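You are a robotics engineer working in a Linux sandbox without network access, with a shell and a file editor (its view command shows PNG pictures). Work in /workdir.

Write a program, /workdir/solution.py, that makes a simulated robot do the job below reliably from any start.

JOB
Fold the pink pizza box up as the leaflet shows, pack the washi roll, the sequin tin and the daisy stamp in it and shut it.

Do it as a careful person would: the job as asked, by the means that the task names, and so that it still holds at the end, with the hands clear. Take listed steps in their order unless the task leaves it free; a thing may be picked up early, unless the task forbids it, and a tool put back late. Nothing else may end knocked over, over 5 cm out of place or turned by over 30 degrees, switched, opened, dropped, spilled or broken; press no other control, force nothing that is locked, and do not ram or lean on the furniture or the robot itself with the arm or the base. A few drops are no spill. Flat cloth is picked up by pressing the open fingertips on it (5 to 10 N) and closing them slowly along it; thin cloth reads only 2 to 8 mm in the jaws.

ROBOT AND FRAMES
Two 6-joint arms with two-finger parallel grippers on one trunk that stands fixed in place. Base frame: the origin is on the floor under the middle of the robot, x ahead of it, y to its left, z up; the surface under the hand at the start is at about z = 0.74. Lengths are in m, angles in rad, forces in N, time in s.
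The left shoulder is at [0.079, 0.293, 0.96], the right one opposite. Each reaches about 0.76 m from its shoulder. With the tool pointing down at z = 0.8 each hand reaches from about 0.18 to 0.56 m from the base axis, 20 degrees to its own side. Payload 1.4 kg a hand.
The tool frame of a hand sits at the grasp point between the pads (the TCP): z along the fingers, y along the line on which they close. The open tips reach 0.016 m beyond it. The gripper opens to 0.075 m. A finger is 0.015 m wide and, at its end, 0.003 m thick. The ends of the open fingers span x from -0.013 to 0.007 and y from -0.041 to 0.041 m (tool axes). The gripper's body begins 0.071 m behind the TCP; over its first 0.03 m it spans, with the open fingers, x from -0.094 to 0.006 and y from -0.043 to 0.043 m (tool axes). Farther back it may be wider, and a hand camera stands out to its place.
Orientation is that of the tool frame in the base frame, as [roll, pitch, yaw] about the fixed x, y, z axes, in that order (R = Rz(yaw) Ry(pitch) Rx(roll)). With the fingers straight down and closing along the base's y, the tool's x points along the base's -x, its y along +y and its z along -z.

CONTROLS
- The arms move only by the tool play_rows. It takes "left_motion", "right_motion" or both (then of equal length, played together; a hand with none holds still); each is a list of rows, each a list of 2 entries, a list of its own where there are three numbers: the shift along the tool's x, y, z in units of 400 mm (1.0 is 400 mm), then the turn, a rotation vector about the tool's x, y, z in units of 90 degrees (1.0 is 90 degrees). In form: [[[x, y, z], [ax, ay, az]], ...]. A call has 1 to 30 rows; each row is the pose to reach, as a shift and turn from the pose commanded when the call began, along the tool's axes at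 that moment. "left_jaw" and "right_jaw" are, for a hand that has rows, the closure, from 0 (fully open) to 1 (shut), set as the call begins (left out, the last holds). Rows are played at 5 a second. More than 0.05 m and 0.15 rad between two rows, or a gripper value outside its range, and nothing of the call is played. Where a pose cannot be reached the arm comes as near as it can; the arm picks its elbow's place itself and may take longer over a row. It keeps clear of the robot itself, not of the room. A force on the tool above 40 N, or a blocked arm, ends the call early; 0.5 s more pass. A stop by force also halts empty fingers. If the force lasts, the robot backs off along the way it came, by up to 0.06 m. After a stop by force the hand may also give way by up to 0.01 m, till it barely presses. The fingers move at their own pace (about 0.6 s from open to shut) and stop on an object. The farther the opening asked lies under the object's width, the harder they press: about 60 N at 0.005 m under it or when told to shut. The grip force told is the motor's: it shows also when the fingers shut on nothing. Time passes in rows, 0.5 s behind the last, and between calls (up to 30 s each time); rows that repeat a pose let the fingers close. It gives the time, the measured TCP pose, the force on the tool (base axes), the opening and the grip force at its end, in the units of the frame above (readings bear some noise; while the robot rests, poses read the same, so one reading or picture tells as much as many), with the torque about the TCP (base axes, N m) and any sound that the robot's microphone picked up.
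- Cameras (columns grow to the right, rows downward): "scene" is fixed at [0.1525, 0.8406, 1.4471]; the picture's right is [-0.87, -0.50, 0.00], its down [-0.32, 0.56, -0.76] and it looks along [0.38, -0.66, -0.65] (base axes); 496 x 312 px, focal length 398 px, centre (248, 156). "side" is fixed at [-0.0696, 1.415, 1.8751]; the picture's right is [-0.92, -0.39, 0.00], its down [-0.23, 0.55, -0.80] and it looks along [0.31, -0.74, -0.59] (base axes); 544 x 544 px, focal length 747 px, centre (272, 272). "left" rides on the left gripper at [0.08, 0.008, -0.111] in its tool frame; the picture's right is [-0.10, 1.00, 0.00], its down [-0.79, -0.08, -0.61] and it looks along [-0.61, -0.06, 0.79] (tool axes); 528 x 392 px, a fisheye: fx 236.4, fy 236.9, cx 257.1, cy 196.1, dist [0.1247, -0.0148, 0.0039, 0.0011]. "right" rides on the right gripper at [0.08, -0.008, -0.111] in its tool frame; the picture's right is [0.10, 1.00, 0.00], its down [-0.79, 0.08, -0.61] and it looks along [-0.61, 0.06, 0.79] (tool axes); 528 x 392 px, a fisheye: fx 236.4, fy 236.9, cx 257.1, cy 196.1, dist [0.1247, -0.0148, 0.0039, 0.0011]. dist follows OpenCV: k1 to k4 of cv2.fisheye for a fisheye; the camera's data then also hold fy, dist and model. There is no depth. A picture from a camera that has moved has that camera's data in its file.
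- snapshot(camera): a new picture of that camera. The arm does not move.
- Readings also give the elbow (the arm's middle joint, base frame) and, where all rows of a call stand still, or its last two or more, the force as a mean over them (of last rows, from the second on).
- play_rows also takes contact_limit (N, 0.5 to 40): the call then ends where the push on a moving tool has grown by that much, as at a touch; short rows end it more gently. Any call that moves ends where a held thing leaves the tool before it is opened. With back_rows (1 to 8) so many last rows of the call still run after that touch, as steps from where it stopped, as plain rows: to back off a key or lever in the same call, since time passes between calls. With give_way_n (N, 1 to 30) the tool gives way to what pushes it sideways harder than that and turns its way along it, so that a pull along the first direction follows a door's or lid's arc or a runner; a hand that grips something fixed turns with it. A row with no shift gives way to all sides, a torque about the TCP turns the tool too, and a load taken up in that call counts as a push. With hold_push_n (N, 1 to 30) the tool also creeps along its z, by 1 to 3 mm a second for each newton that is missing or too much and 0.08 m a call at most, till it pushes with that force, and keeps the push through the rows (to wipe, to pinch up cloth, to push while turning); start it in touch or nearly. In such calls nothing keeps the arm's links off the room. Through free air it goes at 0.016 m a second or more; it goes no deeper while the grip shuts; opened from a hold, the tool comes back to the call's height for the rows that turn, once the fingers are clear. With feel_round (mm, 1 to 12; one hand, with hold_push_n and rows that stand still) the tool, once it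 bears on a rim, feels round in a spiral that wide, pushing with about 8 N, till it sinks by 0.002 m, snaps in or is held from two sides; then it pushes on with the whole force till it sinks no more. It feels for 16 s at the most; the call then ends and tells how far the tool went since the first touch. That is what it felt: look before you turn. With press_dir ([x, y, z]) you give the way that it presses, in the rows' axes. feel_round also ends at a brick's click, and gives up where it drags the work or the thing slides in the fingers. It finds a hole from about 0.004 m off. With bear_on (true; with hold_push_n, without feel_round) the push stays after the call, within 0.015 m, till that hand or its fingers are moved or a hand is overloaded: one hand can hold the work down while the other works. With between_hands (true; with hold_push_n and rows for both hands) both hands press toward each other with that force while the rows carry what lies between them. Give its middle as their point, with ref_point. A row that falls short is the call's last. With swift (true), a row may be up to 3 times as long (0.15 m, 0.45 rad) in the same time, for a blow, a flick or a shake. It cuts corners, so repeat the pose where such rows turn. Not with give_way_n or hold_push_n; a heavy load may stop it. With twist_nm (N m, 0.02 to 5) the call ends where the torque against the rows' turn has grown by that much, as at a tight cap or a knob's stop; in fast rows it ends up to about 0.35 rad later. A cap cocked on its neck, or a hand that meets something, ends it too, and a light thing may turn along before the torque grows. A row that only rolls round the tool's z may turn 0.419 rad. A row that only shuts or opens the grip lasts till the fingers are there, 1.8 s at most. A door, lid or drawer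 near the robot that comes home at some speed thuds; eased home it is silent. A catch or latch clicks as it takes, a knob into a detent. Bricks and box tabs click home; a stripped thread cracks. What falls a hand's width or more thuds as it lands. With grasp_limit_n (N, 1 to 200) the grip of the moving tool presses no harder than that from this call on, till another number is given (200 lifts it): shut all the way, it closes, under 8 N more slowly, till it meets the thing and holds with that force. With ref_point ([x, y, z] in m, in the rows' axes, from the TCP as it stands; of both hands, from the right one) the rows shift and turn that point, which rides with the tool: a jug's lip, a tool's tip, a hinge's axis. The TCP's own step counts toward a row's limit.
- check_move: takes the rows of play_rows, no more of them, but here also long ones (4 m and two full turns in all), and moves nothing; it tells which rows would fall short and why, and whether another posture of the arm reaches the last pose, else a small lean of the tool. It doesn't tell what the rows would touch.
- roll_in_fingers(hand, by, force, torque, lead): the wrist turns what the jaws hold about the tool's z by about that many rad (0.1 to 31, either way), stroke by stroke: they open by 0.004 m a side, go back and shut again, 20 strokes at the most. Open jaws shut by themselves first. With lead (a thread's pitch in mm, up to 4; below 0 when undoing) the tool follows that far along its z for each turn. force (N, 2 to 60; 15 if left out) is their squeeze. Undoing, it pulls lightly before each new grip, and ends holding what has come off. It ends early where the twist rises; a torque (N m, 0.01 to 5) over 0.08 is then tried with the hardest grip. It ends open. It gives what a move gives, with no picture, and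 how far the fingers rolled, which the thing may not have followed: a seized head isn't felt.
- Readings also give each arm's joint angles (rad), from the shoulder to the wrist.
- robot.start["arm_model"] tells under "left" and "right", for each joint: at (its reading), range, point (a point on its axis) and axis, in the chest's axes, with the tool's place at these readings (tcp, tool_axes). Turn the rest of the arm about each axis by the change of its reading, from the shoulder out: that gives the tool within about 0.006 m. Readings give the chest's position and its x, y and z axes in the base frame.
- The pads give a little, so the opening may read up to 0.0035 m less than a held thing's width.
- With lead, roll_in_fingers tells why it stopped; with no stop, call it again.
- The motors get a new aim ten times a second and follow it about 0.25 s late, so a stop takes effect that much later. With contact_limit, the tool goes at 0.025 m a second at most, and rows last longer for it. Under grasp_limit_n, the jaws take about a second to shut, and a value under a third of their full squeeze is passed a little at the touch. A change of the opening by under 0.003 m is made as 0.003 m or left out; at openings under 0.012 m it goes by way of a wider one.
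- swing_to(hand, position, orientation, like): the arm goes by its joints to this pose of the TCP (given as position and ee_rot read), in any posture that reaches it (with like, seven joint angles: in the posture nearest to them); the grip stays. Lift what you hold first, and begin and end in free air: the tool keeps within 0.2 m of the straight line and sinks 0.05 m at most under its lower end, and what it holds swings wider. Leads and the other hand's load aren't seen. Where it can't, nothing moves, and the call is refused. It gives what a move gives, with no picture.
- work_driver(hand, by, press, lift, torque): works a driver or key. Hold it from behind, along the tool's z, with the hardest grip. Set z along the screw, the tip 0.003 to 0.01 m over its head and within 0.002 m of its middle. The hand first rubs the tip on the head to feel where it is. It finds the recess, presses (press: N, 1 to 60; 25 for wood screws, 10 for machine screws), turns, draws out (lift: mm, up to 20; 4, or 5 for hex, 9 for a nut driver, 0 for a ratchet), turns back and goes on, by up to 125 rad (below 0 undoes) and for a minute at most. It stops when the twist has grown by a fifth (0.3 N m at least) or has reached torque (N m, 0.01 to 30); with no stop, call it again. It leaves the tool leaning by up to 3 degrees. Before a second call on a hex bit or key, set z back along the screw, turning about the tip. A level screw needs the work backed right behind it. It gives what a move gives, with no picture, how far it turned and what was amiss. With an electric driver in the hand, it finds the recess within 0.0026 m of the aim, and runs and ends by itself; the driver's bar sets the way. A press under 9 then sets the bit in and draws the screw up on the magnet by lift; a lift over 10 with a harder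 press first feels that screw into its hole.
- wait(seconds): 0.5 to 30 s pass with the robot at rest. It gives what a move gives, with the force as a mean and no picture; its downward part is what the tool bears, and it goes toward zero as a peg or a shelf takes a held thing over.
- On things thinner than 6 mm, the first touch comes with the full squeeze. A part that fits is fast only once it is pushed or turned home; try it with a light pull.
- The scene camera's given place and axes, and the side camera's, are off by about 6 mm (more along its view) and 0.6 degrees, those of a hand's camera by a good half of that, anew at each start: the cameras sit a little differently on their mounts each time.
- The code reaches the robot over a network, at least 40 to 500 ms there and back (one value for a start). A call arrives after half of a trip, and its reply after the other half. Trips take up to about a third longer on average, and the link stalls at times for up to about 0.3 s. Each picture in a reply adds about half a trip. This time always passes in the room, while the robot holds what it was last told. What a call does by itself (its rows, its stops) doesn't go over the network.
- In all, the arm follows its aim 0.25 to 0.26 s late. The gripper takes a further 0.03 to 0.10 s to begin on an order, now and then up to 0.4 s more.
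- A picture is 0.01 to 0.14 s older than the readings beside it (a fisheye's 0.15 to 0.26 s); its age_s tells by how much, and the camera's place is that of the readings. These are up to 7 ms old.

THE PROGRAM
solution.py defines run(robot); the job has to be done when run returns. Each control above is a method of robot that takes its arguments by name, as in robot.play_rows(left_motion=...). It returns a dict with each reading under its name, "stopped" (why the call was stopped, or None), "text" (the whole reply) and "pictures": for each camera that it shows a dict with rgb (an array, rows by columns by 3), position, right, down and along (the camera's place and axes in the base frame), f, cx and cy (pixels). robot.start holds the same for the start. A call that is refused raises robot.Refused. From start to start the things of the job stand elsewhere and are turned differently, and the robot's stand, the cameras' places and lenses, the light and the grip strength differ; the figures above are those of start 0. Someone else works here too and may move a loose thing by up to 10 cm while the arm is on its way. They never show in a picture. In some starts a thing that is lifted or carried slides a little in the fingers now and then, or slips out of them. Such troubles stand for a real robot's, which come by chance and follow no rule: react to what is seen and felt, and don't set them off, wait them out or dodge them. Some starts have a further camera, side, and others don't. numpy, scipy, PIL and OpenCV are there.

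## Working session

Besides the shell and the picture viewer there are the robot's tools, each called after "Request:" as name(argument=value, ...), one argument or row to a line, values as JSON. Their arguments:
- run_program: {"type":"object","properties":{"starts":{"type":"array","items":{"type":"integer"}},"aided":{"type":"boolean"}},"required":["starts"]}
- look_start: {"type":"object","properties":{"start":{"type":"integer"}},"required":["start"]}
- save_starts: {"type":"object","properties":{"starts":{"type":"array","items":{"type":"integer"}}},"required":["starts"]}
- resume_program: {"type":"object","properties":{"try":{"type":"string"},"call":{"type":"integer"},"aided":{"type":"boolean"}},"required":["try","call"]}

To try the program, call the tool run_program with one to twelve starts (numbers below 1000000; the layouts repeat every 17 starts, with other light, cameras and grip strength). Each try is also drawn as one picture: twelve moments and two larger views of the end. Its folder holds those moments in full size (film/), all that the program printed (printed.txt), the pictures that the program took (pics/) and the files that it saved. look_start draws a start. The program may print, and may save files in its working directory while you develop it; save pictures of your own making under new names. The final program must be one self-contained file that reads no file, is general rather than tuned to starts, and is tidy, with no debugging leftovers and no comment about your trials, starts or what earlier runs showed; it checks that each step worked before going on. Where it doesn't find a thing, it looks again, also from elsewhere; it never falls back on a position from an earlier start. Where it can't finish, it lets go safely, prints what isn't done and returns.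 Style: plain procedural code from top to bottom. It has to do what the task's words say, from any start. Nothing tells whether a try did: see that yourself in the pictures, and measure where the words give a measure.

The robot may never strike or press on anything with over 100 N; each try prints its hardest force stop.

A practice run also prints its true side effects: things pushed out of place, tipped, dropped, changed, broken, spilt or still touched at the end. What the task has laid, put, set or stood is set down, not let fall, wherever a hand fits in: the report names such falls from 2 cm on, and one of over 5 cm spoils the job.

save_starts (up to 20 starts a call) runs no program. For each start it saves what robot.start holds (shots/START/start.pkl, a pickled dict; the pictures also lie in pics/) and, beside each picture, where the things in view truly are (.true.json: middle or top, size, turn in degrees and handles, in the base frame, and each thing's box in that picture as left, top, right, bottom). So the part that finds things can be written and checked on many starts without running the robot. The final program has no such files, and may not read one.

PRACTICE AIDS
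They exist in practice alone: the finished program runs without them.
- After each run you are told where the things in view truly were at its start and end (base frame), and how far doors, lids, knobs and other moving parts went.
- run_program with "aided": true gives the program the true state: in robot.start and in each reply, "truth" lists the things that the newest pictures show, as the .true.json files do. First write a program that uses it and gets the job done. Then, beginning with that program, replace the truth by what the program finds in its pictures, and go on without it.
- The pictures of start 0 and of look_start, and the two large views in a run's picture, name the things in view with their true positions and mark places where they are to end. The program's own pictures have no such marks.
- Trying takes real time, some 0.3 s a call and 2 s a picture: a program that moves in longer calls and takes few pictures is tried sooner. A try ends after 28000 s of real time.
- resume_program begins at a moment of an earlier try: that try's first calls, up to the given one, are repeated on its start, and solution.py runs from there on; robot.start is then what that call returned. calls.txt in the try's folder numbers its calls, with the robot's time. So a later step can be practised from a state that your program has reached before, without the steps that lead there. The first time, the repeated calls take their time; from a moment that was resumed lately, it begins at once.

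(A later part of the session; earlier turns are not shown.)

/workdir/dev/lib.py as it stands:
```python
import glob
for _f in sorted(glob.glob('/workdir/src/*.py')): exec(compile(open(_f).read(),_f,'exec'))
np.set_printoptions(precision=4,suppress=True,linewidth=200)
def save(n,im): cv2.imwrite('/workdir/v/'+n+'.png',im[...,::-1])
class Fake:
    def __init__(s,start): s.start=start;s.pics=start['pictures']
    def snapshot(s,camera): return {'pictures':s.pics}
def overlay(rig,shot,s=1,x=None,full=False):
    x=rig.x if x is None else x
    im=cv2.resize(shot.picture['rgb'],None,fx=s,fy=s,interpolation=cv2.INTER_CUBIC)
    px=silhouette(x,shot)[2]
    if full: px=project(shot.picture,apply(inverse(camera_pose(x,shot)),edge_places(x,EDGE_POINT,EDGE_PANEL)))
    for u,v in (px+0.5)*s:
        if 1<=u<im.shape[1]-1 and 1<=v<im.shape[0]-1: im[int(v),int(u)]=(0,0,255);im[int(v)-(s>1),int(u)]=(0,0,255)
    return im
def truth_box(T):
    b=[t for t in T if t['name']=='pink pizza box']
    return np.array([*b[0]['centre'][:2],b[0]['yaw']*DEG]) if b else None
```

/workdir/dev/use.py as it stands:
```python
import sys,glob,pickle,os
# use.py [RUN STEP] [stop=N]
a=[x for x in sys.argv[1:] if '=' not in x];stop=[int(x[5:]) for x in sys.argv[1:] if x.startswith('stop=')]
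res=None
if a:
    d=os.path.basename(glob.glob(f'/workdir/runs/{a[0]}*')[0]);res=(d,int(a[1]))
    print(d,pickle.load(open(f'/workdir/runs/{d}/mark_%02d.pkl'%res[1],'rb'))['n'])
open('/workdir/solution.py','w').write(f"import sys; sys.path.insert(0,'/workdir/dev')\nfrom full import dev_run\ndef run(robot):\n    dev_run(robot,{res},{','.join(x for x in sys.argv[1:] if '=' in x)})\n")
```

View /workdir/runs/104_start83/film.png

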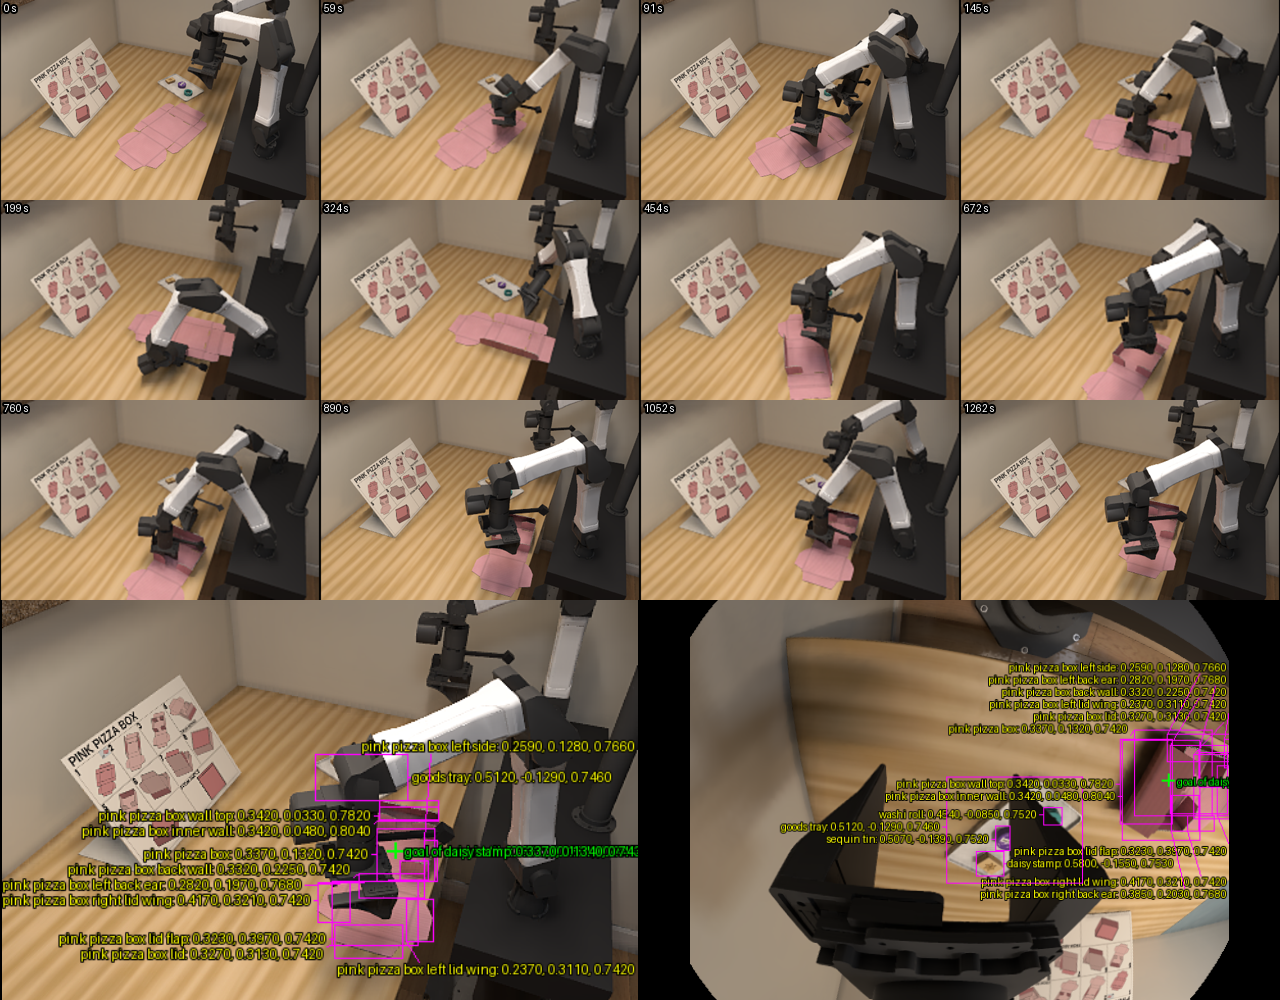

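```bash
cd /workdir && sed -n 225,460p runs/104_start83/calls.txt | cut -c1-170; ls runs/104_start83/pics | tail -100 | tr '\n' ' '
```

```text
225 639.8 s play_rows
226 642.6 s play_rows
227 642.9 s snapshot
228 643.4 s snapshot
229 649.5 s play_rows
230 651.3 s play_rows
231 654.0 s play_rows
232 657.8 s play_rows
233 659.3 s play_rows
234 661.0 s play_rows
235 663.4 s play_rows
236 665.0 s play_rows
237 667.5 s play_rows
238 668.7 s play_rows
239 672.1 s play_rows
240 673.1 s swing_to
241 674.4 s play_rows
242 679.9 s play_rows
243 680.9 s swing_to
244 683.2 s play_rows
245 683.5 s snapshot
246 684.0 s snapshot
247 684.5 s snapshot
248 685.0 s snapshot
249 697.0 s play_rows
250 699.5 s play_rows
251 701.7 s play_rows
252 703.3 s play_rows
253 704.5 s play_rows
254 706.3 s play_rows
255 708.3 s play_rows
256 712.2 s play_rows
257 712.5 s snapshot
258 713.0 s snapshot
259 718.8 s play_rows
260 720.6 s play_rows
261 723.2 s play_rows
262 727.3 s play_rows
263 729.1 s play_rows
264 730.4 s play_rows
265 732.4 s play_rows
266 739.3 s play_rows
267 740.5 s play_rows
268 743.4 s play_rows
269 746.2 s play_rows
270 748.8 s play_rows
271 751.0 s play_rows
272 759.9 s wait
273 763.3 s play_rows
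274 764.9 s play_rows
275 767.5 s play_rows
276 770.6 s play_rows
277 775.1 s play_rows
278 775.4 s snapshot
279 775.9 s snapshot
280 782.4 s play_rows
281 787.9 s play_rows
282 790.4 s play_rows
283 792.6 s play_rows
284 797.6 s play_rows
285 798.8 s play_rows
286 800.6 s play_rows
287 802.4 s play_rows
288 808.3 s play_rows
289 808.6 s snapshot
290 809.1 s snapshot
291 816.5 s play_rows
292 818.3 s play_rows
293 820.6 s play_rows
294 824.6 s play_rows
295 826.5 s play_rows
296 829.2 s play_rows
297 831.9 s play_rows
298 834.6 s play_rows
299 837.2 s play_rows
300 840.0 s play_rows
301 842.6 s play_rows
302 844.2 s play_rows
303 846.4 s play_rows
304 849.1 s play_rows
305 851.5 s play_rows
306 858.9 s play_rows
307 860.4 s play_rows
308 862.0 s play_rows
309 864.1 s play_rows
310 865.3 s play_rows
311 867.0 s play_rows
312 868.6 s play_rows
313 871.1 s play_rows
314 872.8 s play_rows
315 875.3 s play_rows
316 876.5 s play_rows
317 878.9 s play_rows
318 880.1 s swing_to
319 881.7 s play_rows
320 886.4 s play_rows
321 887.4 s swing_to
322 889.7 s play_rows
323 890.0 s snapshot
324 890.4 s snapshot
325 890.9 s snapshot
326 891.4 s snapshot
327 921.8 s play_rows
328 928.2 s play_rows
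329 930.6 s play_rows
330 933.0 s play_rows
331 935.3 s play_rows
332 936.5 s play_rows
333 938.3 s play_rows
334 940.3 s play_rows
335 946.2 s play_rows
336 946.5 s snapshot
337 947.1 s snapshot
338 953.0 s play_rows
339 954.8 s play_rows
340 957.0 s play_rows
341 961.0 s play_rows
342 962.9 s play_rows
343 965.5 s play_rows
344 968.1 s play_rows
345 970.8 s play_rows
346 972.4 s play_rows
347 974.8 s play_rows
348 977.4 s play_rows
349 979.8 s play_rows
350 984.0 s play_rows
351 985.7 s play_rows
352 987.3 s play_rows
353 988.5 s play_rows
354 990.8 s play_rows
355 995.1 s play_rows
356 996.7 s play_rows
357 998.4 s play_rows
358 999.5 s play_rows
359 1001.8 s play_rows
360 1006.0 s play_rows
361 1007.7 s play_rows
362 1009.3 s play_rows
363 1010.5 s play_rows
364 1012.7 s play_rows
365 1016.9 s play_rows
366 1018.5 s play_rows
367 1020.2 s play_rows
368 1021.4 s play_rows
369 1023.6 s play_rows
370 1025.9 s play_rows
371 1027.1 s play_rows
372 1029.5 s play_rows
373 1033.5 s play_rows
374 1033.8 s snapshot
375 1034.2 s snapshot
376 1052.5 s play_rows
377 1054.3 s play_rows
378 1056.5 s play_rows
379 1060.8 s play_rows
380 1062.7 s play_rows
381 1064.3 s play_rows
382 1066.5 s play_rows
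383 1068.2 s play_rows
384 1070.6 s play_rows
385 1071.8 s play_rows
386 1075.7 s play_rows
387 1076.7 s swing_to
388 1077.9 s play_rows
389 1082.6 s play_rows
390 1083.6 s swing_to
391 1085.9 s play_rows
392 1086.2 s snapshot
393 1086.7 s snapshot
394 1087.2 s snapshot
395 1087.6 s snapshot
396 1119.9 s play_rows
397 1126.4 s play_rows
398 1128.9 s play_rows
399 1131.3 s play_rows
400 1133.1 s play_rows
401 1134.3 s play_rows
402 1136.1 s play_rows
403 1138.2 s play_rows
404 1143.8 s play_rows
405 1144.1 s snapshot
406 1144.5 s snapshot
407 1150.8 s play_rows
408 1152.7 s play_rows
409 1154.9 s play_rows
410 1158.9 s play_rows
411 1160.9 s play_rows
412 1163.5 s play_rows
413 1166.2 s play_rows
414 1168.8 s play_rows
415 1170.4 s play_rows
416 1172.6 s play_rows
417 1175.2 s play_rows
418 1177.7 s play_rows
419 1181.9 s play_rows
420 1183.5 s play_rows
421 1185.1 s play_rows
422 1186.3 s play_rows
423 1188.5 s play_rows
424 1192.5 s play_rows
425 1194.2 s play_rows
426 1195.8 s play_rows
427 1197.0 s play_rows
428 1199.2 s play_rows
429 1203.4 s play_rows
430 1205.0 s play_rows
431 1206.6 s play_rows
432 1207.9 s play_rows
433 1210.1 s play_rows
434 1214.1 s play_rows
435 1215.8 s play_rows
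436 1217.5 s play_rows
437 1218.8 s play_rows
438 1221.0 s play_rows
439 1223.6 s play_rows
440 1224.8 s play_rows
441 1227.3 s play_rows
442 1231.2 s play_rows
443 1231.5 s snapshot
444 1232.0 s snapshot
445 1246.2 s play_rows
446 1248.4 s play_rows
447 1250.0 s play_rows
448 1252.2 s play_rows
449 1253.4 s play_rows
450 1255.8 s play_rows
451 1256.8 s swing_to
452 1258.0 s play_rows
453 1261.2 s play_rows
454 1262.3 s swing_to
075_side.json 075_side.png 085_left.json 085_left.png 086_right.json 086_right.png 087_scene.json 087_scene.png 088_side.json 088_side.png 116_left.json 116_left.png 117_right.json 117_right.png 125_right.json 125_right.png 149_left.json 149_left.png 150_right.json 150_right.png 164_left.json 164_left.png 165_right.json 165_right.png 177_left.json 177_left.png 178_right.json 178_right.png 197_left.json 197_left.png 198_right.json 198_right.png 217_left.json 217_left.png 218_right.json 218_right.png 230_left.json 230_left.png 231_right.json 231_right.png 250_left.json 250_left.png 251_right.json 251_right.png 270_left.json 270_left.png 271_right.json 271_right.png 289_scene.json 289_scene.png 290_side.json 290_side.png 291_left.json 291_left.png 292_right.json 292_right.png 301_left.json 301_left.png 302_right.json 302_right.png 324_left.json 324_left.png 325_right.json 325_right.png 336_left.json 336_left.png 337_right.json 337_right.png 372_scene.json 372_scene.png 373_side.json 373_side.png 374_left.json 374_left.png 375_right.json 375_right.png 386_left.json 386_left.png 387_right.json 387_right.png 425_left.json 425_left.png 426_right.json 426_right.png 444_scene.json 444_scene.png 445_side.json 445_side.png 446_left.json 446_left.png 447_right.json 447_right.png 458_left.json 458_left.png 459_right.json 459_right.png 497_left.json 497_left.png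 498_right.json 498_right.png 
```

```bash
cd /workdir && cat src/30_move.py src/70_fold.py src/60_hand.py
```

```text
# ---------------------------------------------------------------- moving

NO_PUSH = np.zeros(3)


def dead_band(hand, q):
    """How far each joint trails its order through friction."""
    return np.array([0.007, 0.014, 0.014, 0.014, 0.013, 0.013]) + [0, 0.001, 0, 0, 0, 0] * np.abs(weight_torques(hand, q))


def blend(a, b, share):
    twist = unspin(a[:3, :3].T @ b[:3, :3])
    return pose(a[:3, 3] + share * (b[:3, 3] - a[:3, 3]), a[:3, :3] @ spin(share * twist))


def ask(rig, control, **arguments):
    """Use one of the robot's controls, and count the clicks that its microphone hears."""
    reply = getattr(rig.robot, control)(**arguments)
    rig.clicks += (reply.get("heard") or "").count("click")
    return reply


def play(rig, orders, jaws=None, **options):
    """Send TCP poses to the robot as rows, both hands in step."""
    count = max(len(path) for path in orders.values())
    paths = {hand: [rig.ordered[hand]] + path + path[-1:] * (count - len(path)) for hand, path in orders.items()}
    steps = []
    for i in range(count):
        parts = max(len(between(path[i], path[i + 1], 0.048, 0.145)) for path in paths.values())
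        for k in range(1, parts + 1):
            steps.append({hand: blend(path[i], path[i + 1], k / parts) for hand, path in paths.items()})
    for first in range(0, len(steps), 30):
        batch = steps[first:first + 30]
        call = dict(options)
        for hand in paths:
            back = inverse(rig.ordered[hand])
            rows = [back @ step[hand] for step in batch]
            call[hand + "_motion"] = [[(m[:3, 3] / 0.4).tolist(), (unspin(m[:3, :3]) / (np.pi / 2)).tolist()] for m in rows]
            if jaws and hand in jaws:
                call[hand + "_jaw"] = rig.jaw[hand] = float(jaws[hand])
        rig.reply = ask(rig, "play_rows", **call)
        stop = rig.reply["stopped"]
        short = next((f"{key}: {text}" for key, text in rig.reply.items() if "out of reach" in key), None)
        rig.ordered.update(batch[int(re.search(r"row (\d+)", short)[1]) - 1 if short else -1])
        if stop:
            rig.ordered = {hand: read_tcp(rig.reply, hand) for hand in HANDS}
        if stop or short:
            for hand in HANDS:
                rig.aim[hand], rig.push[hand] = reachable(hand, tip_pose(rig, hand)), NO_PUSH
            raise (Slip if "left the tool" in (stop or "") else Trouble)(f"a move ended early ({stop or short})")


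def follow(rig, paths, pushes=None, jaws=None, rest=1, **options):
    """Move the fingertips through poses, one a row, leading each joint by its friction.

    pushes gives a hand a force (base axes) to bear on what it touches: one to build up to, or one a row."""
    orders = {}
    for hand, path in paths.items():
        before = start = motor_angles(rig, hand, rig.aim[hand], rig.push[hand])
        forces = np.asarray((pushes or {}).get(hand, rig.push[hand]), float)
        if forces.ndim == 1:
            path = path + path[-1:] * (int(np.linalg.norm(forces - rig.push[hand]) / 2.5) - len(path))
            forces = np.linspace(rig.push[hand], forces, len(path) + 1)[1:]
        orders[hand] = []
        last = joints_for(hand, rig.aim[hand])
        for tip, force in zip(path, forces):
            if joint_room(hand, tip) < -0.02:
                raise Trouble(f"the {hand} arm can't reach {np.round(tip[:3, 3], 3)}")
            q, plain = motor_angles(rig, hand, tip, force), joints_for(hand, tip)
            heading = rig.heading[hand] = np.clip(rig.heading[hand] + (plain - last) / 0.002, -1, 1)
            lead = heading * (dead_band(hand, q) + BACKLASH) + jacobian(hand, q).T @ force / STIFFNESS
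            ordered = np.clip(q + lead, JOINT_RANGE[:, 0] + 0.01, JOINT_RANGE[:, 1] - 0.01)
            orders[hand].append(forward(hand, ordered) @ TIP_TO_TCP)
            before, last = q, plain
        orders[hand] += orders[hand][-1:] * rest
        rig.aim[hand], rig.push[hand] = path[-1], forces[-1]
        fade_drift(rig, hand, np.exp(-np.linalg.norm(before - start)))
    play(rig, orders, jaws, **options)


def go(rig, hand, *poses, jaw=None, push=None, step=0.02, swing=0.1, **options):
    """Move one hand along straight lines through the poses."""
    follow(rig, {hand: through([rig.aim[hand], *poses], step, swing)},
           None if push is None else {hand: push}, None if jaw is None else {hand: jaw}, **options)


def bear(rig, **pushes):
    """Change what the hands push with, where they are."""
    follow(rig, {hand: [rig.aim[hand]] for hand in pushes}, pushes)


def pause(rig, seconds):
    rig.reply = ask(rig, "wait", seconds=seconds)


def arc_by_joints(hand, a, b):
    """Poses from a (left out) to b with all joints turning evenly."""
    qa, qb = joints_for(hand, a), joints_for(hand, b)
    count = int(max(np.abs(qb - qa).max() / 0.11, np.linalg.norm(b[:3, 3] - a[:3, 3]) / 0.03)) + 1
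    return [forward(hand, qa + (qb - qa) * k / count) for k in range(1, count + 1)]


def reachable(hand, tip):
    """The pose itself, or one near it where a joint would run out."""
    margin = np.array([0.02, 0.02, 0.04, 0.02, 0.02, 0.02])
    return forward(hand, np.clip(joints_for(hand, tip), JOINT_RANGE[:, 0] + margin, JOINT_RANGE[:, 1] - margin))


def raised(hand, tip, height):
    """The same pose, no lower than a height over the table."""
    return reachable(hand, shifted(tip, Z * max(TABLE + height - tip[2, 3], 0)))


def travel_path(rig, hand, tip, height):
    """Up to a height over the table, across and down to a pose."""
    a, b = raised(hand, rig.aim[hand], height), raised(hand, tip, height)
    across = [raised(hand, m, height) for m in arc_by_joints(hand, a, b)]
    return [reachable(hand, m) for m in between(rig.aim[hand], a, 0.02) + across + between(b, tip, 0.02)]


def travel(rig, height=0.09, jaws=None, **tips):
    follow(rig, {hand: travel_path(rig, hand, tip, height) for hand, tip in tips.items()}, jaws=jaws, rest=2)


def reorder(rig, hand):
    """Order the hand's pose afresh. Rows count from the last order, which is in doubt after a move has ended early."""
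    ordered = rig.ordered[hand]
    rig.reply = ask(rig, "swing_to", hand=hand, position=ordered[:3, 3].tolist(), like=rig.reply[hand + "_joint angles"],
                    orientation=Rotation.from_matrix(ordered[:3, :3]).as_euler("xyz").tolist())
# ---------------------------------------------------------------- working on panels

JAW_SPAN = 0.075
SET_SHARE = 0.59


def jaw_for(gap):
    return 1 - gap / JAW_SPAN


def states(a, b, step=4 * DEG):
    """The box's states on the way from a (left out) to b."""
    change = np.abs(b - a)
    count = int(max(change[HINGE_SLOTS].max() / step, (change[SLOT["box"]] / (0.01, 0.01, 0.06)).max())) + 1
    return np.linspace(a, b, count + 1)[1:]


def grip_on(panel, at, pointing, side, depth=0.0):
    """A hand's pose on a panel, in the flat blank's frame (mm); side tells which way round the hand is."""
    z = unit([*pointing, 0])
    axes = np.array([np.cross(side * Z, z), side * Z, z]).T
    return SimpleNamespace(panel=panel, pose=pose(np.array([*at, depth]) * MM, axes))


def gripping(x, grip):
    return placed_panels(x)[grip.panel] @ grip.pose


def backed(tip, distance):
    return tip @ pose((0, 0, -distance))


def bend(rig, grips, angles, place=None, push=None):
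    """With hands that pinch its panels, take the box to new crease angles and perhaps to another place."""
    way = states(rig.x, bent(rig, angles, place))
    pushes = None if push is None else {hand: push for hand in grips}
    follow(rig, {hand: [gripping(x, grip) for x in way] for hand, grip in grips.items()}, pushes, rest=2)
    rig.x[SLOT["box"]], rig.x[HINGE_SLOTS] = way[-1][SLOT["box"]], way[-1][HINGE_SLOTS]


def set_jaw(rig, hand, gap, rows=5, force=200):
    follow(rig, {hand: [rig.aim[hand]]}, jaws={hand: jaw_for(gap)}, rest=rows, grasp_limit_n=force)


def shut_on_card(rig, hand):
    set_jaw(rig, hand, 0)
    if rig.reply[hand + "_finger_gap"] < 0.0008:
        raise Trouble("the card wasn't between the fingers")


def pinch(rig, hand, grip, height=0.09, from_above=False):
    """Come at a panel's edge, along the fingers or from above, and shut them on it."""
    tip = gripping(rig.x, grip)
    travel(rig, height, jaws={hand: jaw_for(0.04)}, **{hand: shifted(tip, 0.04 * Z) if from_above else backed(tip, 0.04)})
    go(rig, hand, tip, step=0.006)
    shut_on_card(rig, hand)


def let_go(rig, hand, back=0.04):
    bear(rig, **{hand: NO_PUSH})
    set_jaw(rig, hand, 0.03, 3)
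    go(rig, hand, reachable(hand, backed(rig.aim[hand], back)), step=0.01)


def hold_down(rig, hand, spot, force, lean=0):
    """Press shut fingers on a spot (mm, in the box's frame), the wrist leaning toward the box's back."""
    tip = pressing_pose(hand, on_box(rig, *spot, 2.8))
    tip[:3, :3] = turn(box_pose(rig.x)[:3, 0], -lean * DEG) @ tip[:3, :3]
    travel(rig, jaws={hand: 1}, **{hand: shifted(tip, 0.015 * Z)})
    go(rig, hand, tip, step=0.004)
    bear(rig, **{hand: -force * Z})


def lift_off(rig, hand, height=0.09):
    bear(rig, **{hand: NO_PUSH})
    go(rig, hand, raised(hand, rig.aim[hand], height), step=0.012)


def shovel(hand, at, inward, lean, gap=0.0):
    """The hand leaning back from a level direction, with its lower fingertip at a place."""
    pointing = inward * np.sin(lean * DEG) - Z * np.cos(lean * DEG)
    upward = inward * np.cos(lean * DEG) + Z * np.sin(lean * DEG)
    return hand_pose(hand, at + upward * gap / 2, pointing, upward)


def felt(rig, hand, point, height):
    """Learn from a touch that a point of the hand is at a known height."""
    arm = read_joints(rig, hand), rig.heading[hand], rig.push[hand]
    slots = np.concatenate([SLOT[hand, name] for name in ARM_ERRORS])
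    expected, matrix = slopes(lambda x: apply(true_tip(x, hand, *arm), point)[2:], rig.x, slots)
    loosen(rig, (hand, "drift"), [0, 0, 0.003, 0, 0, 0])
    rig.x, rig.cov = kalman(rig.x, rig.cov, matrix, height - expected, np.array([0.0005 ** -2]))


def get_under(rig, hand, edge, inward):
    """Raise a flat edge by friction with one corner of a fingertip, and swing the other corner under it.

    The other hand, which holds the box down, braces it against the push."""
    gap, other = 0.03, "left" if hand == "right" else "right"
    held = rig.push[other]
    plain = shovel(hand, edge, inward, 20, gap)[:3, :3]
    along = np.cross(Z, inward)
    corner = np.array([-0.006, -np.sign(plain[:, 1] @ inward) * gap / 2, 0])
    side = np.sign(plain[:, 0] @ along)

    def placed(ahead, up, roll, yaw, lean=0):
        rot = turn(along, -lean * DEG) @ turn(Z, side * yaw * DEG) @ turn(inward, -side * roll * DEG) @ plain
        return pose(edge + (ahead * inward + up * Z) * MM - rot @ corner, rot)

    travel(rig, jaws={hand: jaw_for(gap)}, **{hand: placed(-14, 14, 0, 15)})
    go(rig, hand, placed(-12, 0, 0, 15), step=0.005, push=-4 * Z, rest=2)
    felt(rig, hand, corner, TABLE + 0.001)
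    bear(rig, **{other: held - 4 * inward})
    go(rig, hand, placed(0, 0, 0, 15), step=0.003, push=4 * inward - 3 * Z)
    marks = np.array([[0, 0, 0, 0, 15, 0, 4, -3], [3, 0, 0, 0, 15, 0, 7.5, -2], [12, 0, 15, 20, 15, 0, 7.5, 0],
                      [20, 0, 15, 20, -20, 0, 7.5, 0], [27, 5, 15, 20, -20, 30, 3, 0], [29, 10, 15, 20, -20, 30, 2, 0]])
    rows = np.array([np.interp(np.arange(1, 30), marks[:, 0], column) for column in marks.T[1:]]).T
    follow(rig, {hand: [placed(*row[:5]) for row in rows]}, {hand: rows[:, 5:] @ [inward, Z]})
    bear(rig, **{other: held})


def outer_face(x, panel, spot):
    """The place of a spot (mm, in the flat blank's frame) on a panel's outer face, and the way into that face."""
    frame = placed_panels(x)[panel]
    return apply(frame, (spot[0] * MM, spot[1] * MM, -BOARD / 2)), frame[:3, 2]


def sweep(rig, hand, panel, spots, angles, inward, leans, force, gap=0.035):
    """Push a panel round with the lower fingertip on its outer face, from a first spot and lean to a last."""
    way = states(rig.x, bent(rig, angles))
    path, pushes = [], []
    for k, (x, spot, lean) in enumerate(zip(way, np.linspace(spots[0], spots[-1], len(way)), np.linspace(*leans, len(way)))):
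        at, normal = outer_face(x, panel, spot)
        path.append(shovel(hand, at, inward, lean, gap))
        pushes.append(rig.push[hand] + (force * normal - rig.push[hand]) * min((k + 1) / 3, 1))
    follow(rig, {hand: path}, {hand: pushes}, {hand: jaw_for(gap)})
    rig.x[HINGE_SLOTS] = way[-1][HINGE_SLOTS]


def reach_of(rig, hand, grip, hinge, angle):
    """How far toward an angle a hand can turn a panel in one grip."""
    reached = crease(rig, hinge)
    for x in states(rig.x, bent(rig, {hinge: angle})):
        if joint_room(hand, gripping(x, grip)) < 0.05:
            break
        reached = float(x[SLOT[hinge][0]]) / DEG
    return reached


def side_grip(hand, side, marks, slant=0):
    """A hand's grip on the middle of a side, the way round that suits some states of the box best."""
    sign = -1 if "left" in side else 1
    grips = [grip_on(side, (sign * 108, 0), (-sign, np.tan(slant * DEG)), way) for way in (1, -1)]
    return max(grips, key=lambda grip: min(joint_room(hand, gripping(x, grip)) for x in marks))


def take_by_side(rig, *places):
    """Pinch the left side and slide the box by it through some places."""
    grip = side_grip("left", "left side", [rig.x] + [bent(rig, {}, place) for place in places])
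    pinch(rig, "left", grip)
    lifted = SimpleNamespace(panel=grip.panel, pose=backed(grip.pose, 0.002))
    for place in places:
        bend(rig, {"left": lifted}, {}, place)
# ---------------------------------------------------------------- placing a hand

def hand_pose(hand, at, pointing, closing):
    """Fingertips at a place, pointing one way and closing along another; the wrist the easier way round."""
    z = unit(pointing)
    y = unit(closing - (closing @ z) * z)
    choices = [pose(at, np.array([np.cross(s * y, z), s * y, z]).T) for s in (1, -1)]
    return max(choices, key=lambda tip: joint_room(hand, tip))


def easy_pose(hand, at, tilt=None, roll=0.0):
    """Fingertips at a place, tilted away from the shoulder (by default as reach asks) and rolled about the fingers."""
    out = np.asarray(at) - arm_base(hand)
    if tilt is None:
        tilt = np.interp(np.hypot(out[0], out[1]), [0.25, 0.42, 0.55, 0.64], [0, 12, 27, 42])
    return pose(at, turn(Z, np.arctan2(out[1], out[0])) @ turn(Y, -tilt * DEG) @ turn(Z, roll * DEG) @ DOWN)


def pressing_pose(hand, spot):
    """Shut fingers standing on a spot with their lower corner."""
    return easy_pose(hand, spot) @ pose((-0.006, 0, 0))


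def parked(hand):
    return easy_pose(hand, (0.3, 0.45 if hand == "left" else -0.28, 0.93), 0)


HAND_BALLS = np.array([[-8, 0, -15, 18], [-25, 0, -45, 32], [-25, 20, -85, 40], [-25, -20, -85, 40], [-70, 20, -85, 38],
                       [-70, -20, -85, 38], [-44, 0, -135, 32], [-44, 0, -185, 36], [25, 0, -142, 20],
                       [55, 0, -142, 20], [86, 0, -138, 22]]) * MM


def arm_balls(hand, tip):
    """Middles and radii of balls that cover a hand and its forearm."""
    places, rots, _ = links(hand, joints_for(hand, tip))
    arm = [places[4] + rots[3][:, 0] * 0.06] + list(np.linspace(places[2], places[3], 6))
    return np.vstack([apply(tip, HAND_BALLS[:, :3]), arm]), np.r_[HAND_BALLS[:, 3], np.full(len(arm), 0.045)]


def arm_gap(left, right):
    """The free distance between the two arms, given as balls."""
    return (np.linalg.norm(left[0][:, None] - right[0], axis=2) - left[1][:, None] - right[1]).min()


def hand_gap(tip, points, gap=0.0):
    """The least free distance between the fingers, with the body behind them, and some points."""
    x, y, z = apply(inverse(tip), points).T
    wedge = np.max([z, x - 0.006, (z - x - 0.006) * 0.7, np.abs(y) - np.minimum(gap / 2 + 0.002 - 0.42 * z, 0.048 + gap / 4),
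                    -0.1 - x, -0.11 - z], axis=0)
    balls = HAND_BALLS[6:]
    return min(wedge.min(), (np.linalg.norm(np.c_[x, y, z][:, None] - balls[:, :3], axis=2) - balls[:, 3]).min())
```

```bash
cd /workdir && cat dev/mont.py; python3 - <<'E'
from PIL import Image,ImageDraw
names=['250_left','251_right','270_left','271_right','291_left','292_right','301_left','302_right','324_left','325_right','336_left','337_right']
W,H=528,392
im=Image.new('RGB',(W*3,H*4))
for k,n in enumerate(names):
    p=Image.open(f'runs/104_start83/pics/{n}.png').convert('RGB');ImageDraw.Draw(p).text((5,5),n,fill='yellow');im.paste(p,(k%3*W,k//3*H))
im.save('v/m.png')
E
```

```text
import sys,glob,cv2,numpy as np
run=sys.argv[1];sel=sys.argv[2];sc=float(sys.argv[3]) if len(sys.argv)>3 else 1;cols=int(sys.argv[4]) if len(sys.argv)>4 else 3
d=glob.glob(f'/workdir/runs/{run}*')[0]
fs=[f for f in sorted(glob.glob(d+'/pics/*.png')) if not f.split('/')[-1].startswith('000')]
if sel=='film': fs=sorted(glob.glob(d+'/film/*.png'))
else: fs=eval('fs[%s]'%sel) if ':' in sel else [fs[int(i)] for i in sel.split(',')]
ims=[]
for f in fs:
    im=cv2.imread(f)
    if 'left' in f or 'right' in f: im=im[:300]
    im=cv2.resize(im,None,fx=sc,fy=sc,interpolation=cv2.INTER_CUBIC if sc>=1 else cv2.INTER_AREA)
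    cv2.putText(im,f.split('/')[-1][:-4],(4,14),0,0.5,(0,255,0),1);ims.append(im)
H=max(i.shape[0] for i in ims);W=max(i.shape[1] for i in ims)
ims=[np.pad(i,((0,H-i.shape[0]),(0,W-i.shape[1]),(0,0))) for i in ims]
while len(ims)%cols: ims.append(ims[0]*0)
cv2.imwrite('/workdir/v/a.png',np.vstack([np.hstack(ims[i:i+cols]) for i in range(0,len(ims),cols)]))
```

View /workdir/v/m.png

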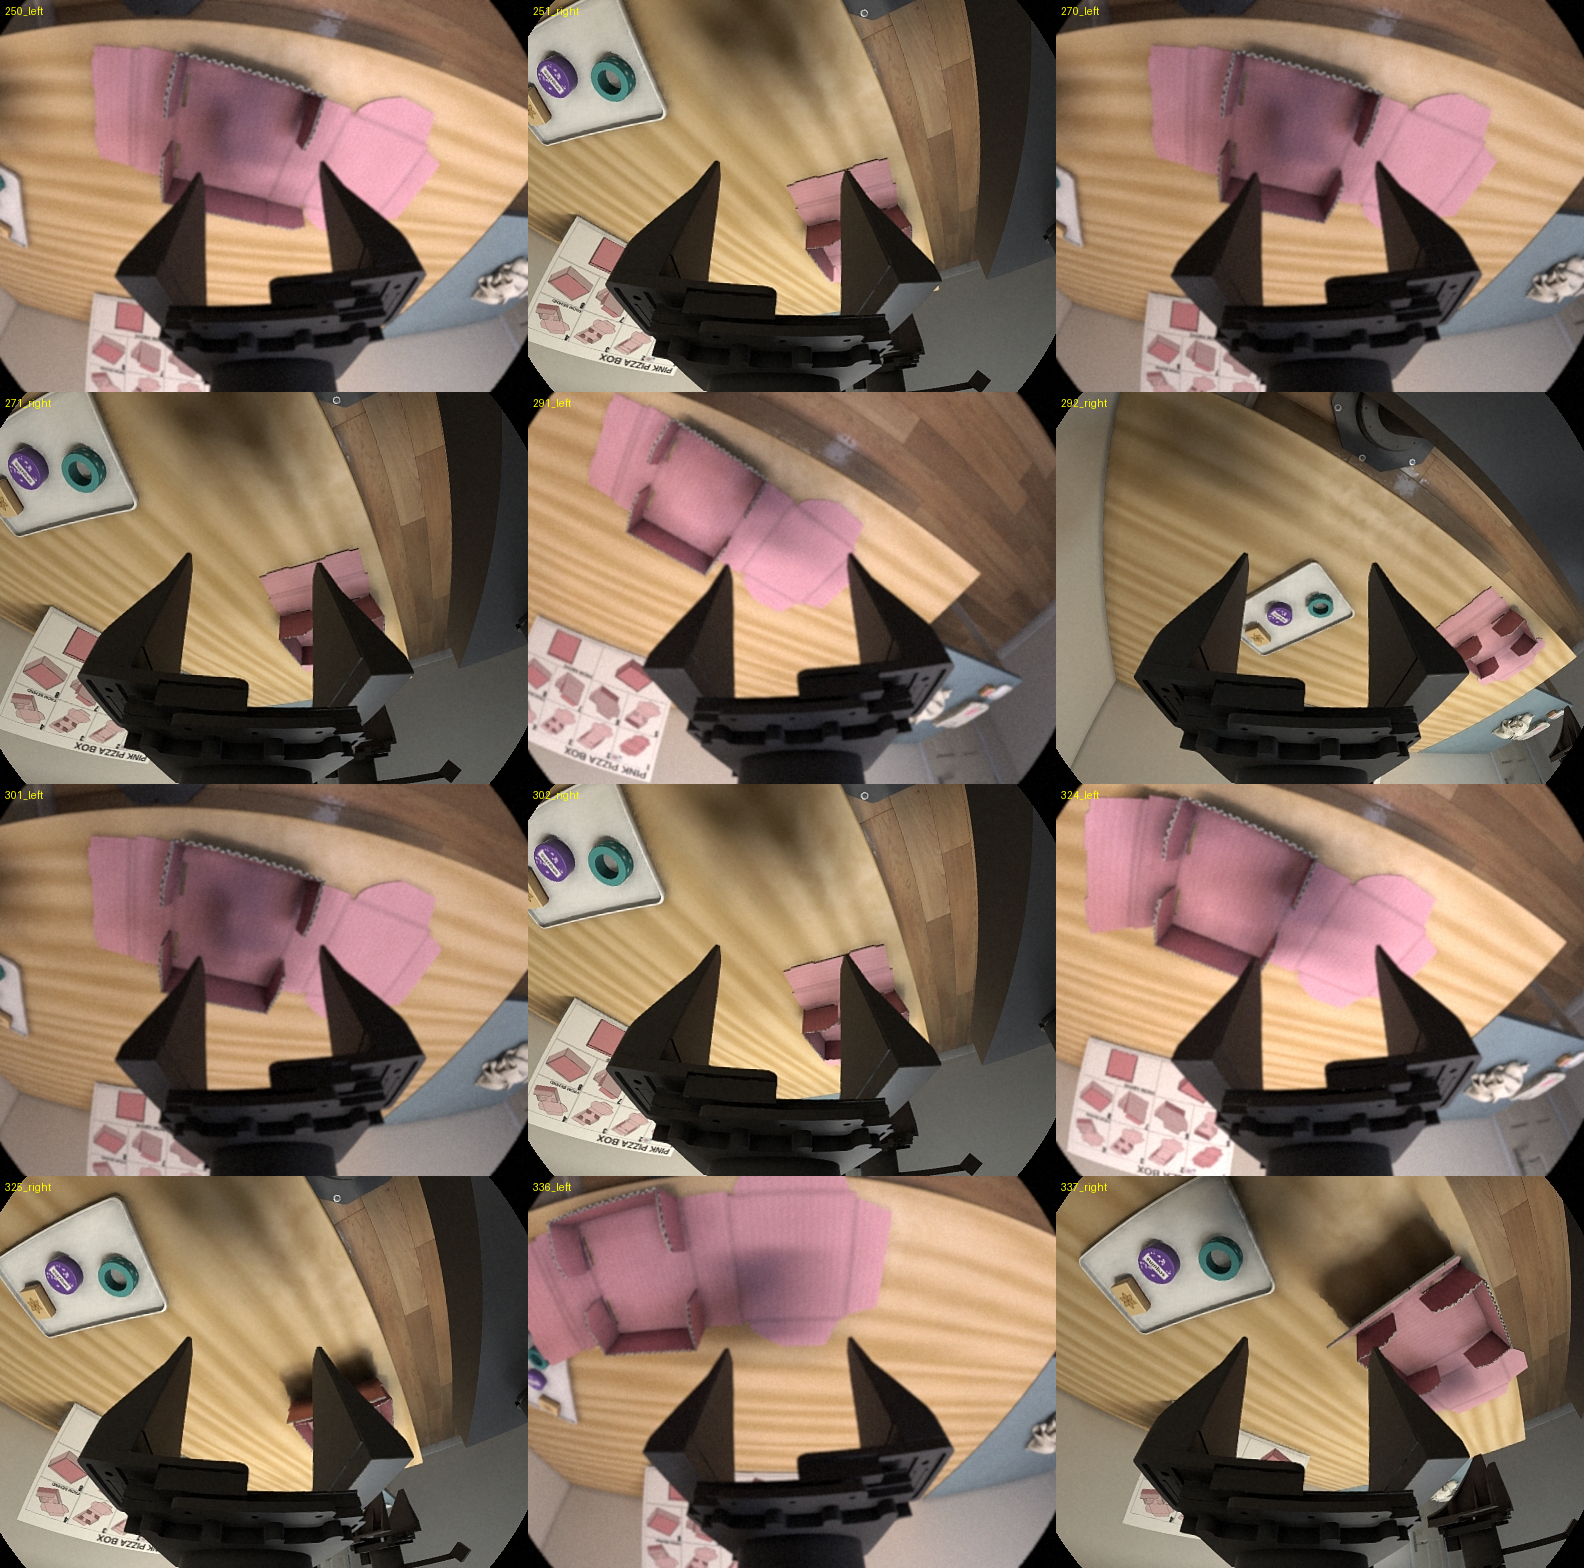

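```bash
cd /workdir && python3 dev/use.py && cat solution.py && cat dev/lg.py dev/harness.py
```

```text
import sys; sys.path.insert(0,'/workdir/dev')
from full import dev_run
def run(robot):
    dev_run(robot,None,)
from lib import *
import pickle,sys,glob
L=pickle.load(open(glob.glob(f'/workdir/runs/{sys.argv[1]}*')[0]+'/log.pkl','rb'));h=sys.argv[2]
lo,hi=(int(a) for a in sys.argv[3:5]) if len(sys.argv)>3 else (0,9999)
for e in L:
    if e['name']!='play_rows' or h+'_motion' not in e['kw'] or not lo<=e['n']<=hi: continue
    rows=e['kw'][h+'_motion'];o=e['rig']['ordered'][h]@pose(np.array(rows[-1][0])*0.4,spin(np.array(rows[-1][1])*np.pi/2));m=read_tcp(e['r'],h)
    print(e['n'],len(rows),'off',((o[:3,3]-m[:3,3])*1e3).round(),'rot',(unspin(o[:3,:3]@m[:3,:3].T)/DEG).round(),'dq',((joints_for(h,o@inverse(TIP_TO_TCP))-joints_for(h,m@inverse(TIP_TO_TCP)))/DEG).round(),'q',(joints_for(h,m@inverse(TIP_TO_TCP))/DEG).round(),'F',e['r'][h+'_wrist_force'],e['r']['stopped'] or '')
import sys,pickle,time,os,traceback
import lib
from lib import *
SHORT={'left side':'Ls','right side':'Rs','left front ear':'Lfe','right front ear':'Rfe','left back ear':'Lbe','right back ear':'Rbe','front wall':'fw','wall top':'top','inner wall':'in','back wall':'bw','lid':'lid','left lid wing':'Lw','right lid wing':'Rw','lid flap':'flap'}
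class Spy:
    def __init__(s,robot): s.r=robot;s.start=robot.start;s.Refused=robot.Refused;s.n=0;s.log=[];s.truth=robot.start.get('truth',[]);s.rig=None;s.t=robot.start['time']
    def __getattr__(s,name):
        def f(**kw):
            s.n+=1
            r=getattr(s.r,name)(**kw)
            if 'truth' in r: s.truth=r['truth']
            s.t=r.get('time',s.t)
            odd=[k+': '+str(r[k])[:150] for k in r if not k.startswith(('left_','right_','chest','left joints','right joints')) and k not in ('time','text','pictures','truth','taken') and r[k] is not None]
            if odd: print('   [%d]'%s.n,odd)
            s.log.append(dict(n=s.n,name=name,kw=kw,r={k:v for k,v in r.items() if k!='text'},rig=packrig(s.rig) if s.rig else None))
            return r
        return f
def packrig(rig):
    import copy
    return {k:copy.deepcopy(v) for k,v in vars(rig).items() if k!='robot'}
def angles(rig):
    return {SHORT[t['name'][15:]]:t['now'] for t in rig.robot.truth if 'now' in t}
def tell(rig,tag='',hands=(),keys=None):
    a=angles(rig);b=[t for t in rig.robot.truth if t['name']=='pink pizza box']
    s=f"[{rig.robot.n} {rig.robot.t:.0f}s] {tag} "+' '.join(f'{k}={a[k]:.0f}' for k in SHORT.values() if k in a and (abs(a[k])>0.9 if keys is None else k in keys))
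    if b: s+=f" box {b[0]['centre'][0]*1e3:.0f},{b[0]['centre'][1]*1e3:.0f},{b[0]['yaw']:.0f}"+(f" tilt {b[0]['tilt']}" if b[0]['tilt'] else '')
    B=inverse(box_pose(rig.x))
    if b:
        e=rig.x[SLOT['box']]-truth_box(rig.robot.truth);s+=f" est{e[0]*1e3:+.0f}{e[1]*1e3:+.0f}{((e[2]/DEG+180)%360-180):+.0f}"
    if b and getattr(rig,'things',None):
        TB=inverse(pose((*b[0]['centre'][:2],TABLE),turn(Z,b[0]['yaw']*DEG)))
        for t in rig.robot.truth:
            if t['name'] in rig.things and (keys is None or t['name'][0]+t['name'][1] in keys):
                p=apply(TB,t['centre'])*1e3;e=(rig.things[t['name']][:2]-t['centre'][:2])*1e3
                s+=f" {t['name'][:2]}({p[0]:.0f},{p[1]:.0f},{p[2]:.0f}"+(f" tilt{t['tilt']}" if t.get('tilt') else '')+(f" e{e[0]:+.0f}{e[1]:+.0f}" if abs(e).max()<30 else '')+")"
    for h in hands:
        p=(B@tip_pose(rig,h))[:3,3]*1e3;e=p-(B@rig.aim[h])[:3,3]*1e3
        s+=f" |{h[0]} at {p[0]:.0f},{p[1]:.0f},{p[2]:.1f} err {e[0]:.1f},{e[1]:.1f},{e[2]:.1f} F {np.round(B[:3,:3]@rig.reply[h+'_wrist_force']).astype(int)}"
    print(s)
def mark(rig,name):
    d=packrig(rig);d['n']=rig.robot.n
    pickle.dump(d,open(f'mark_{name}.pkl','wb'));print(f'MARK {name} call {rig.robot.n}')
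def begin(robot,resume=None):
    spy=Spy(robot)
    if resume:
        d=pickle.load(open('/workdir/runs/%s/mark_%s.pkl'%resume,'rb'));spy.n=d.pop('n')
        rig=SimpleNamespace(robot=spy,**d)
        if not hasattr(rig,'push'): rig.push={'left':np.zeros(3),'right':-Z*8}
        if not hasattr(rig,'shapes'): rig.shapes=[]
        if not hasattr(rig,'clicks'): rig.clicks=getattr(rig,'heard','').count('click')
        k=ENDS[-1]-len(rig.x);rig.x=np.pad(rig.x,(0,k));rig.cov=np.pad(rig.cov,(0,k))
        if 'left_position' in robot.start: rig.reply=robot.start
    else: rig=new_rig(spy)
    spy.rig=rig
    return rig
def finish(rig): pickle.dump(rig.robot.log,open('log.pkl','wb'))
def tz(rig,name):
    t=[t for t in rig.robot.truth if t['name']=='pink pizza box '+name]
    return round((t[0]['centre'][2]-TABLE)*1e3) if t else None
```

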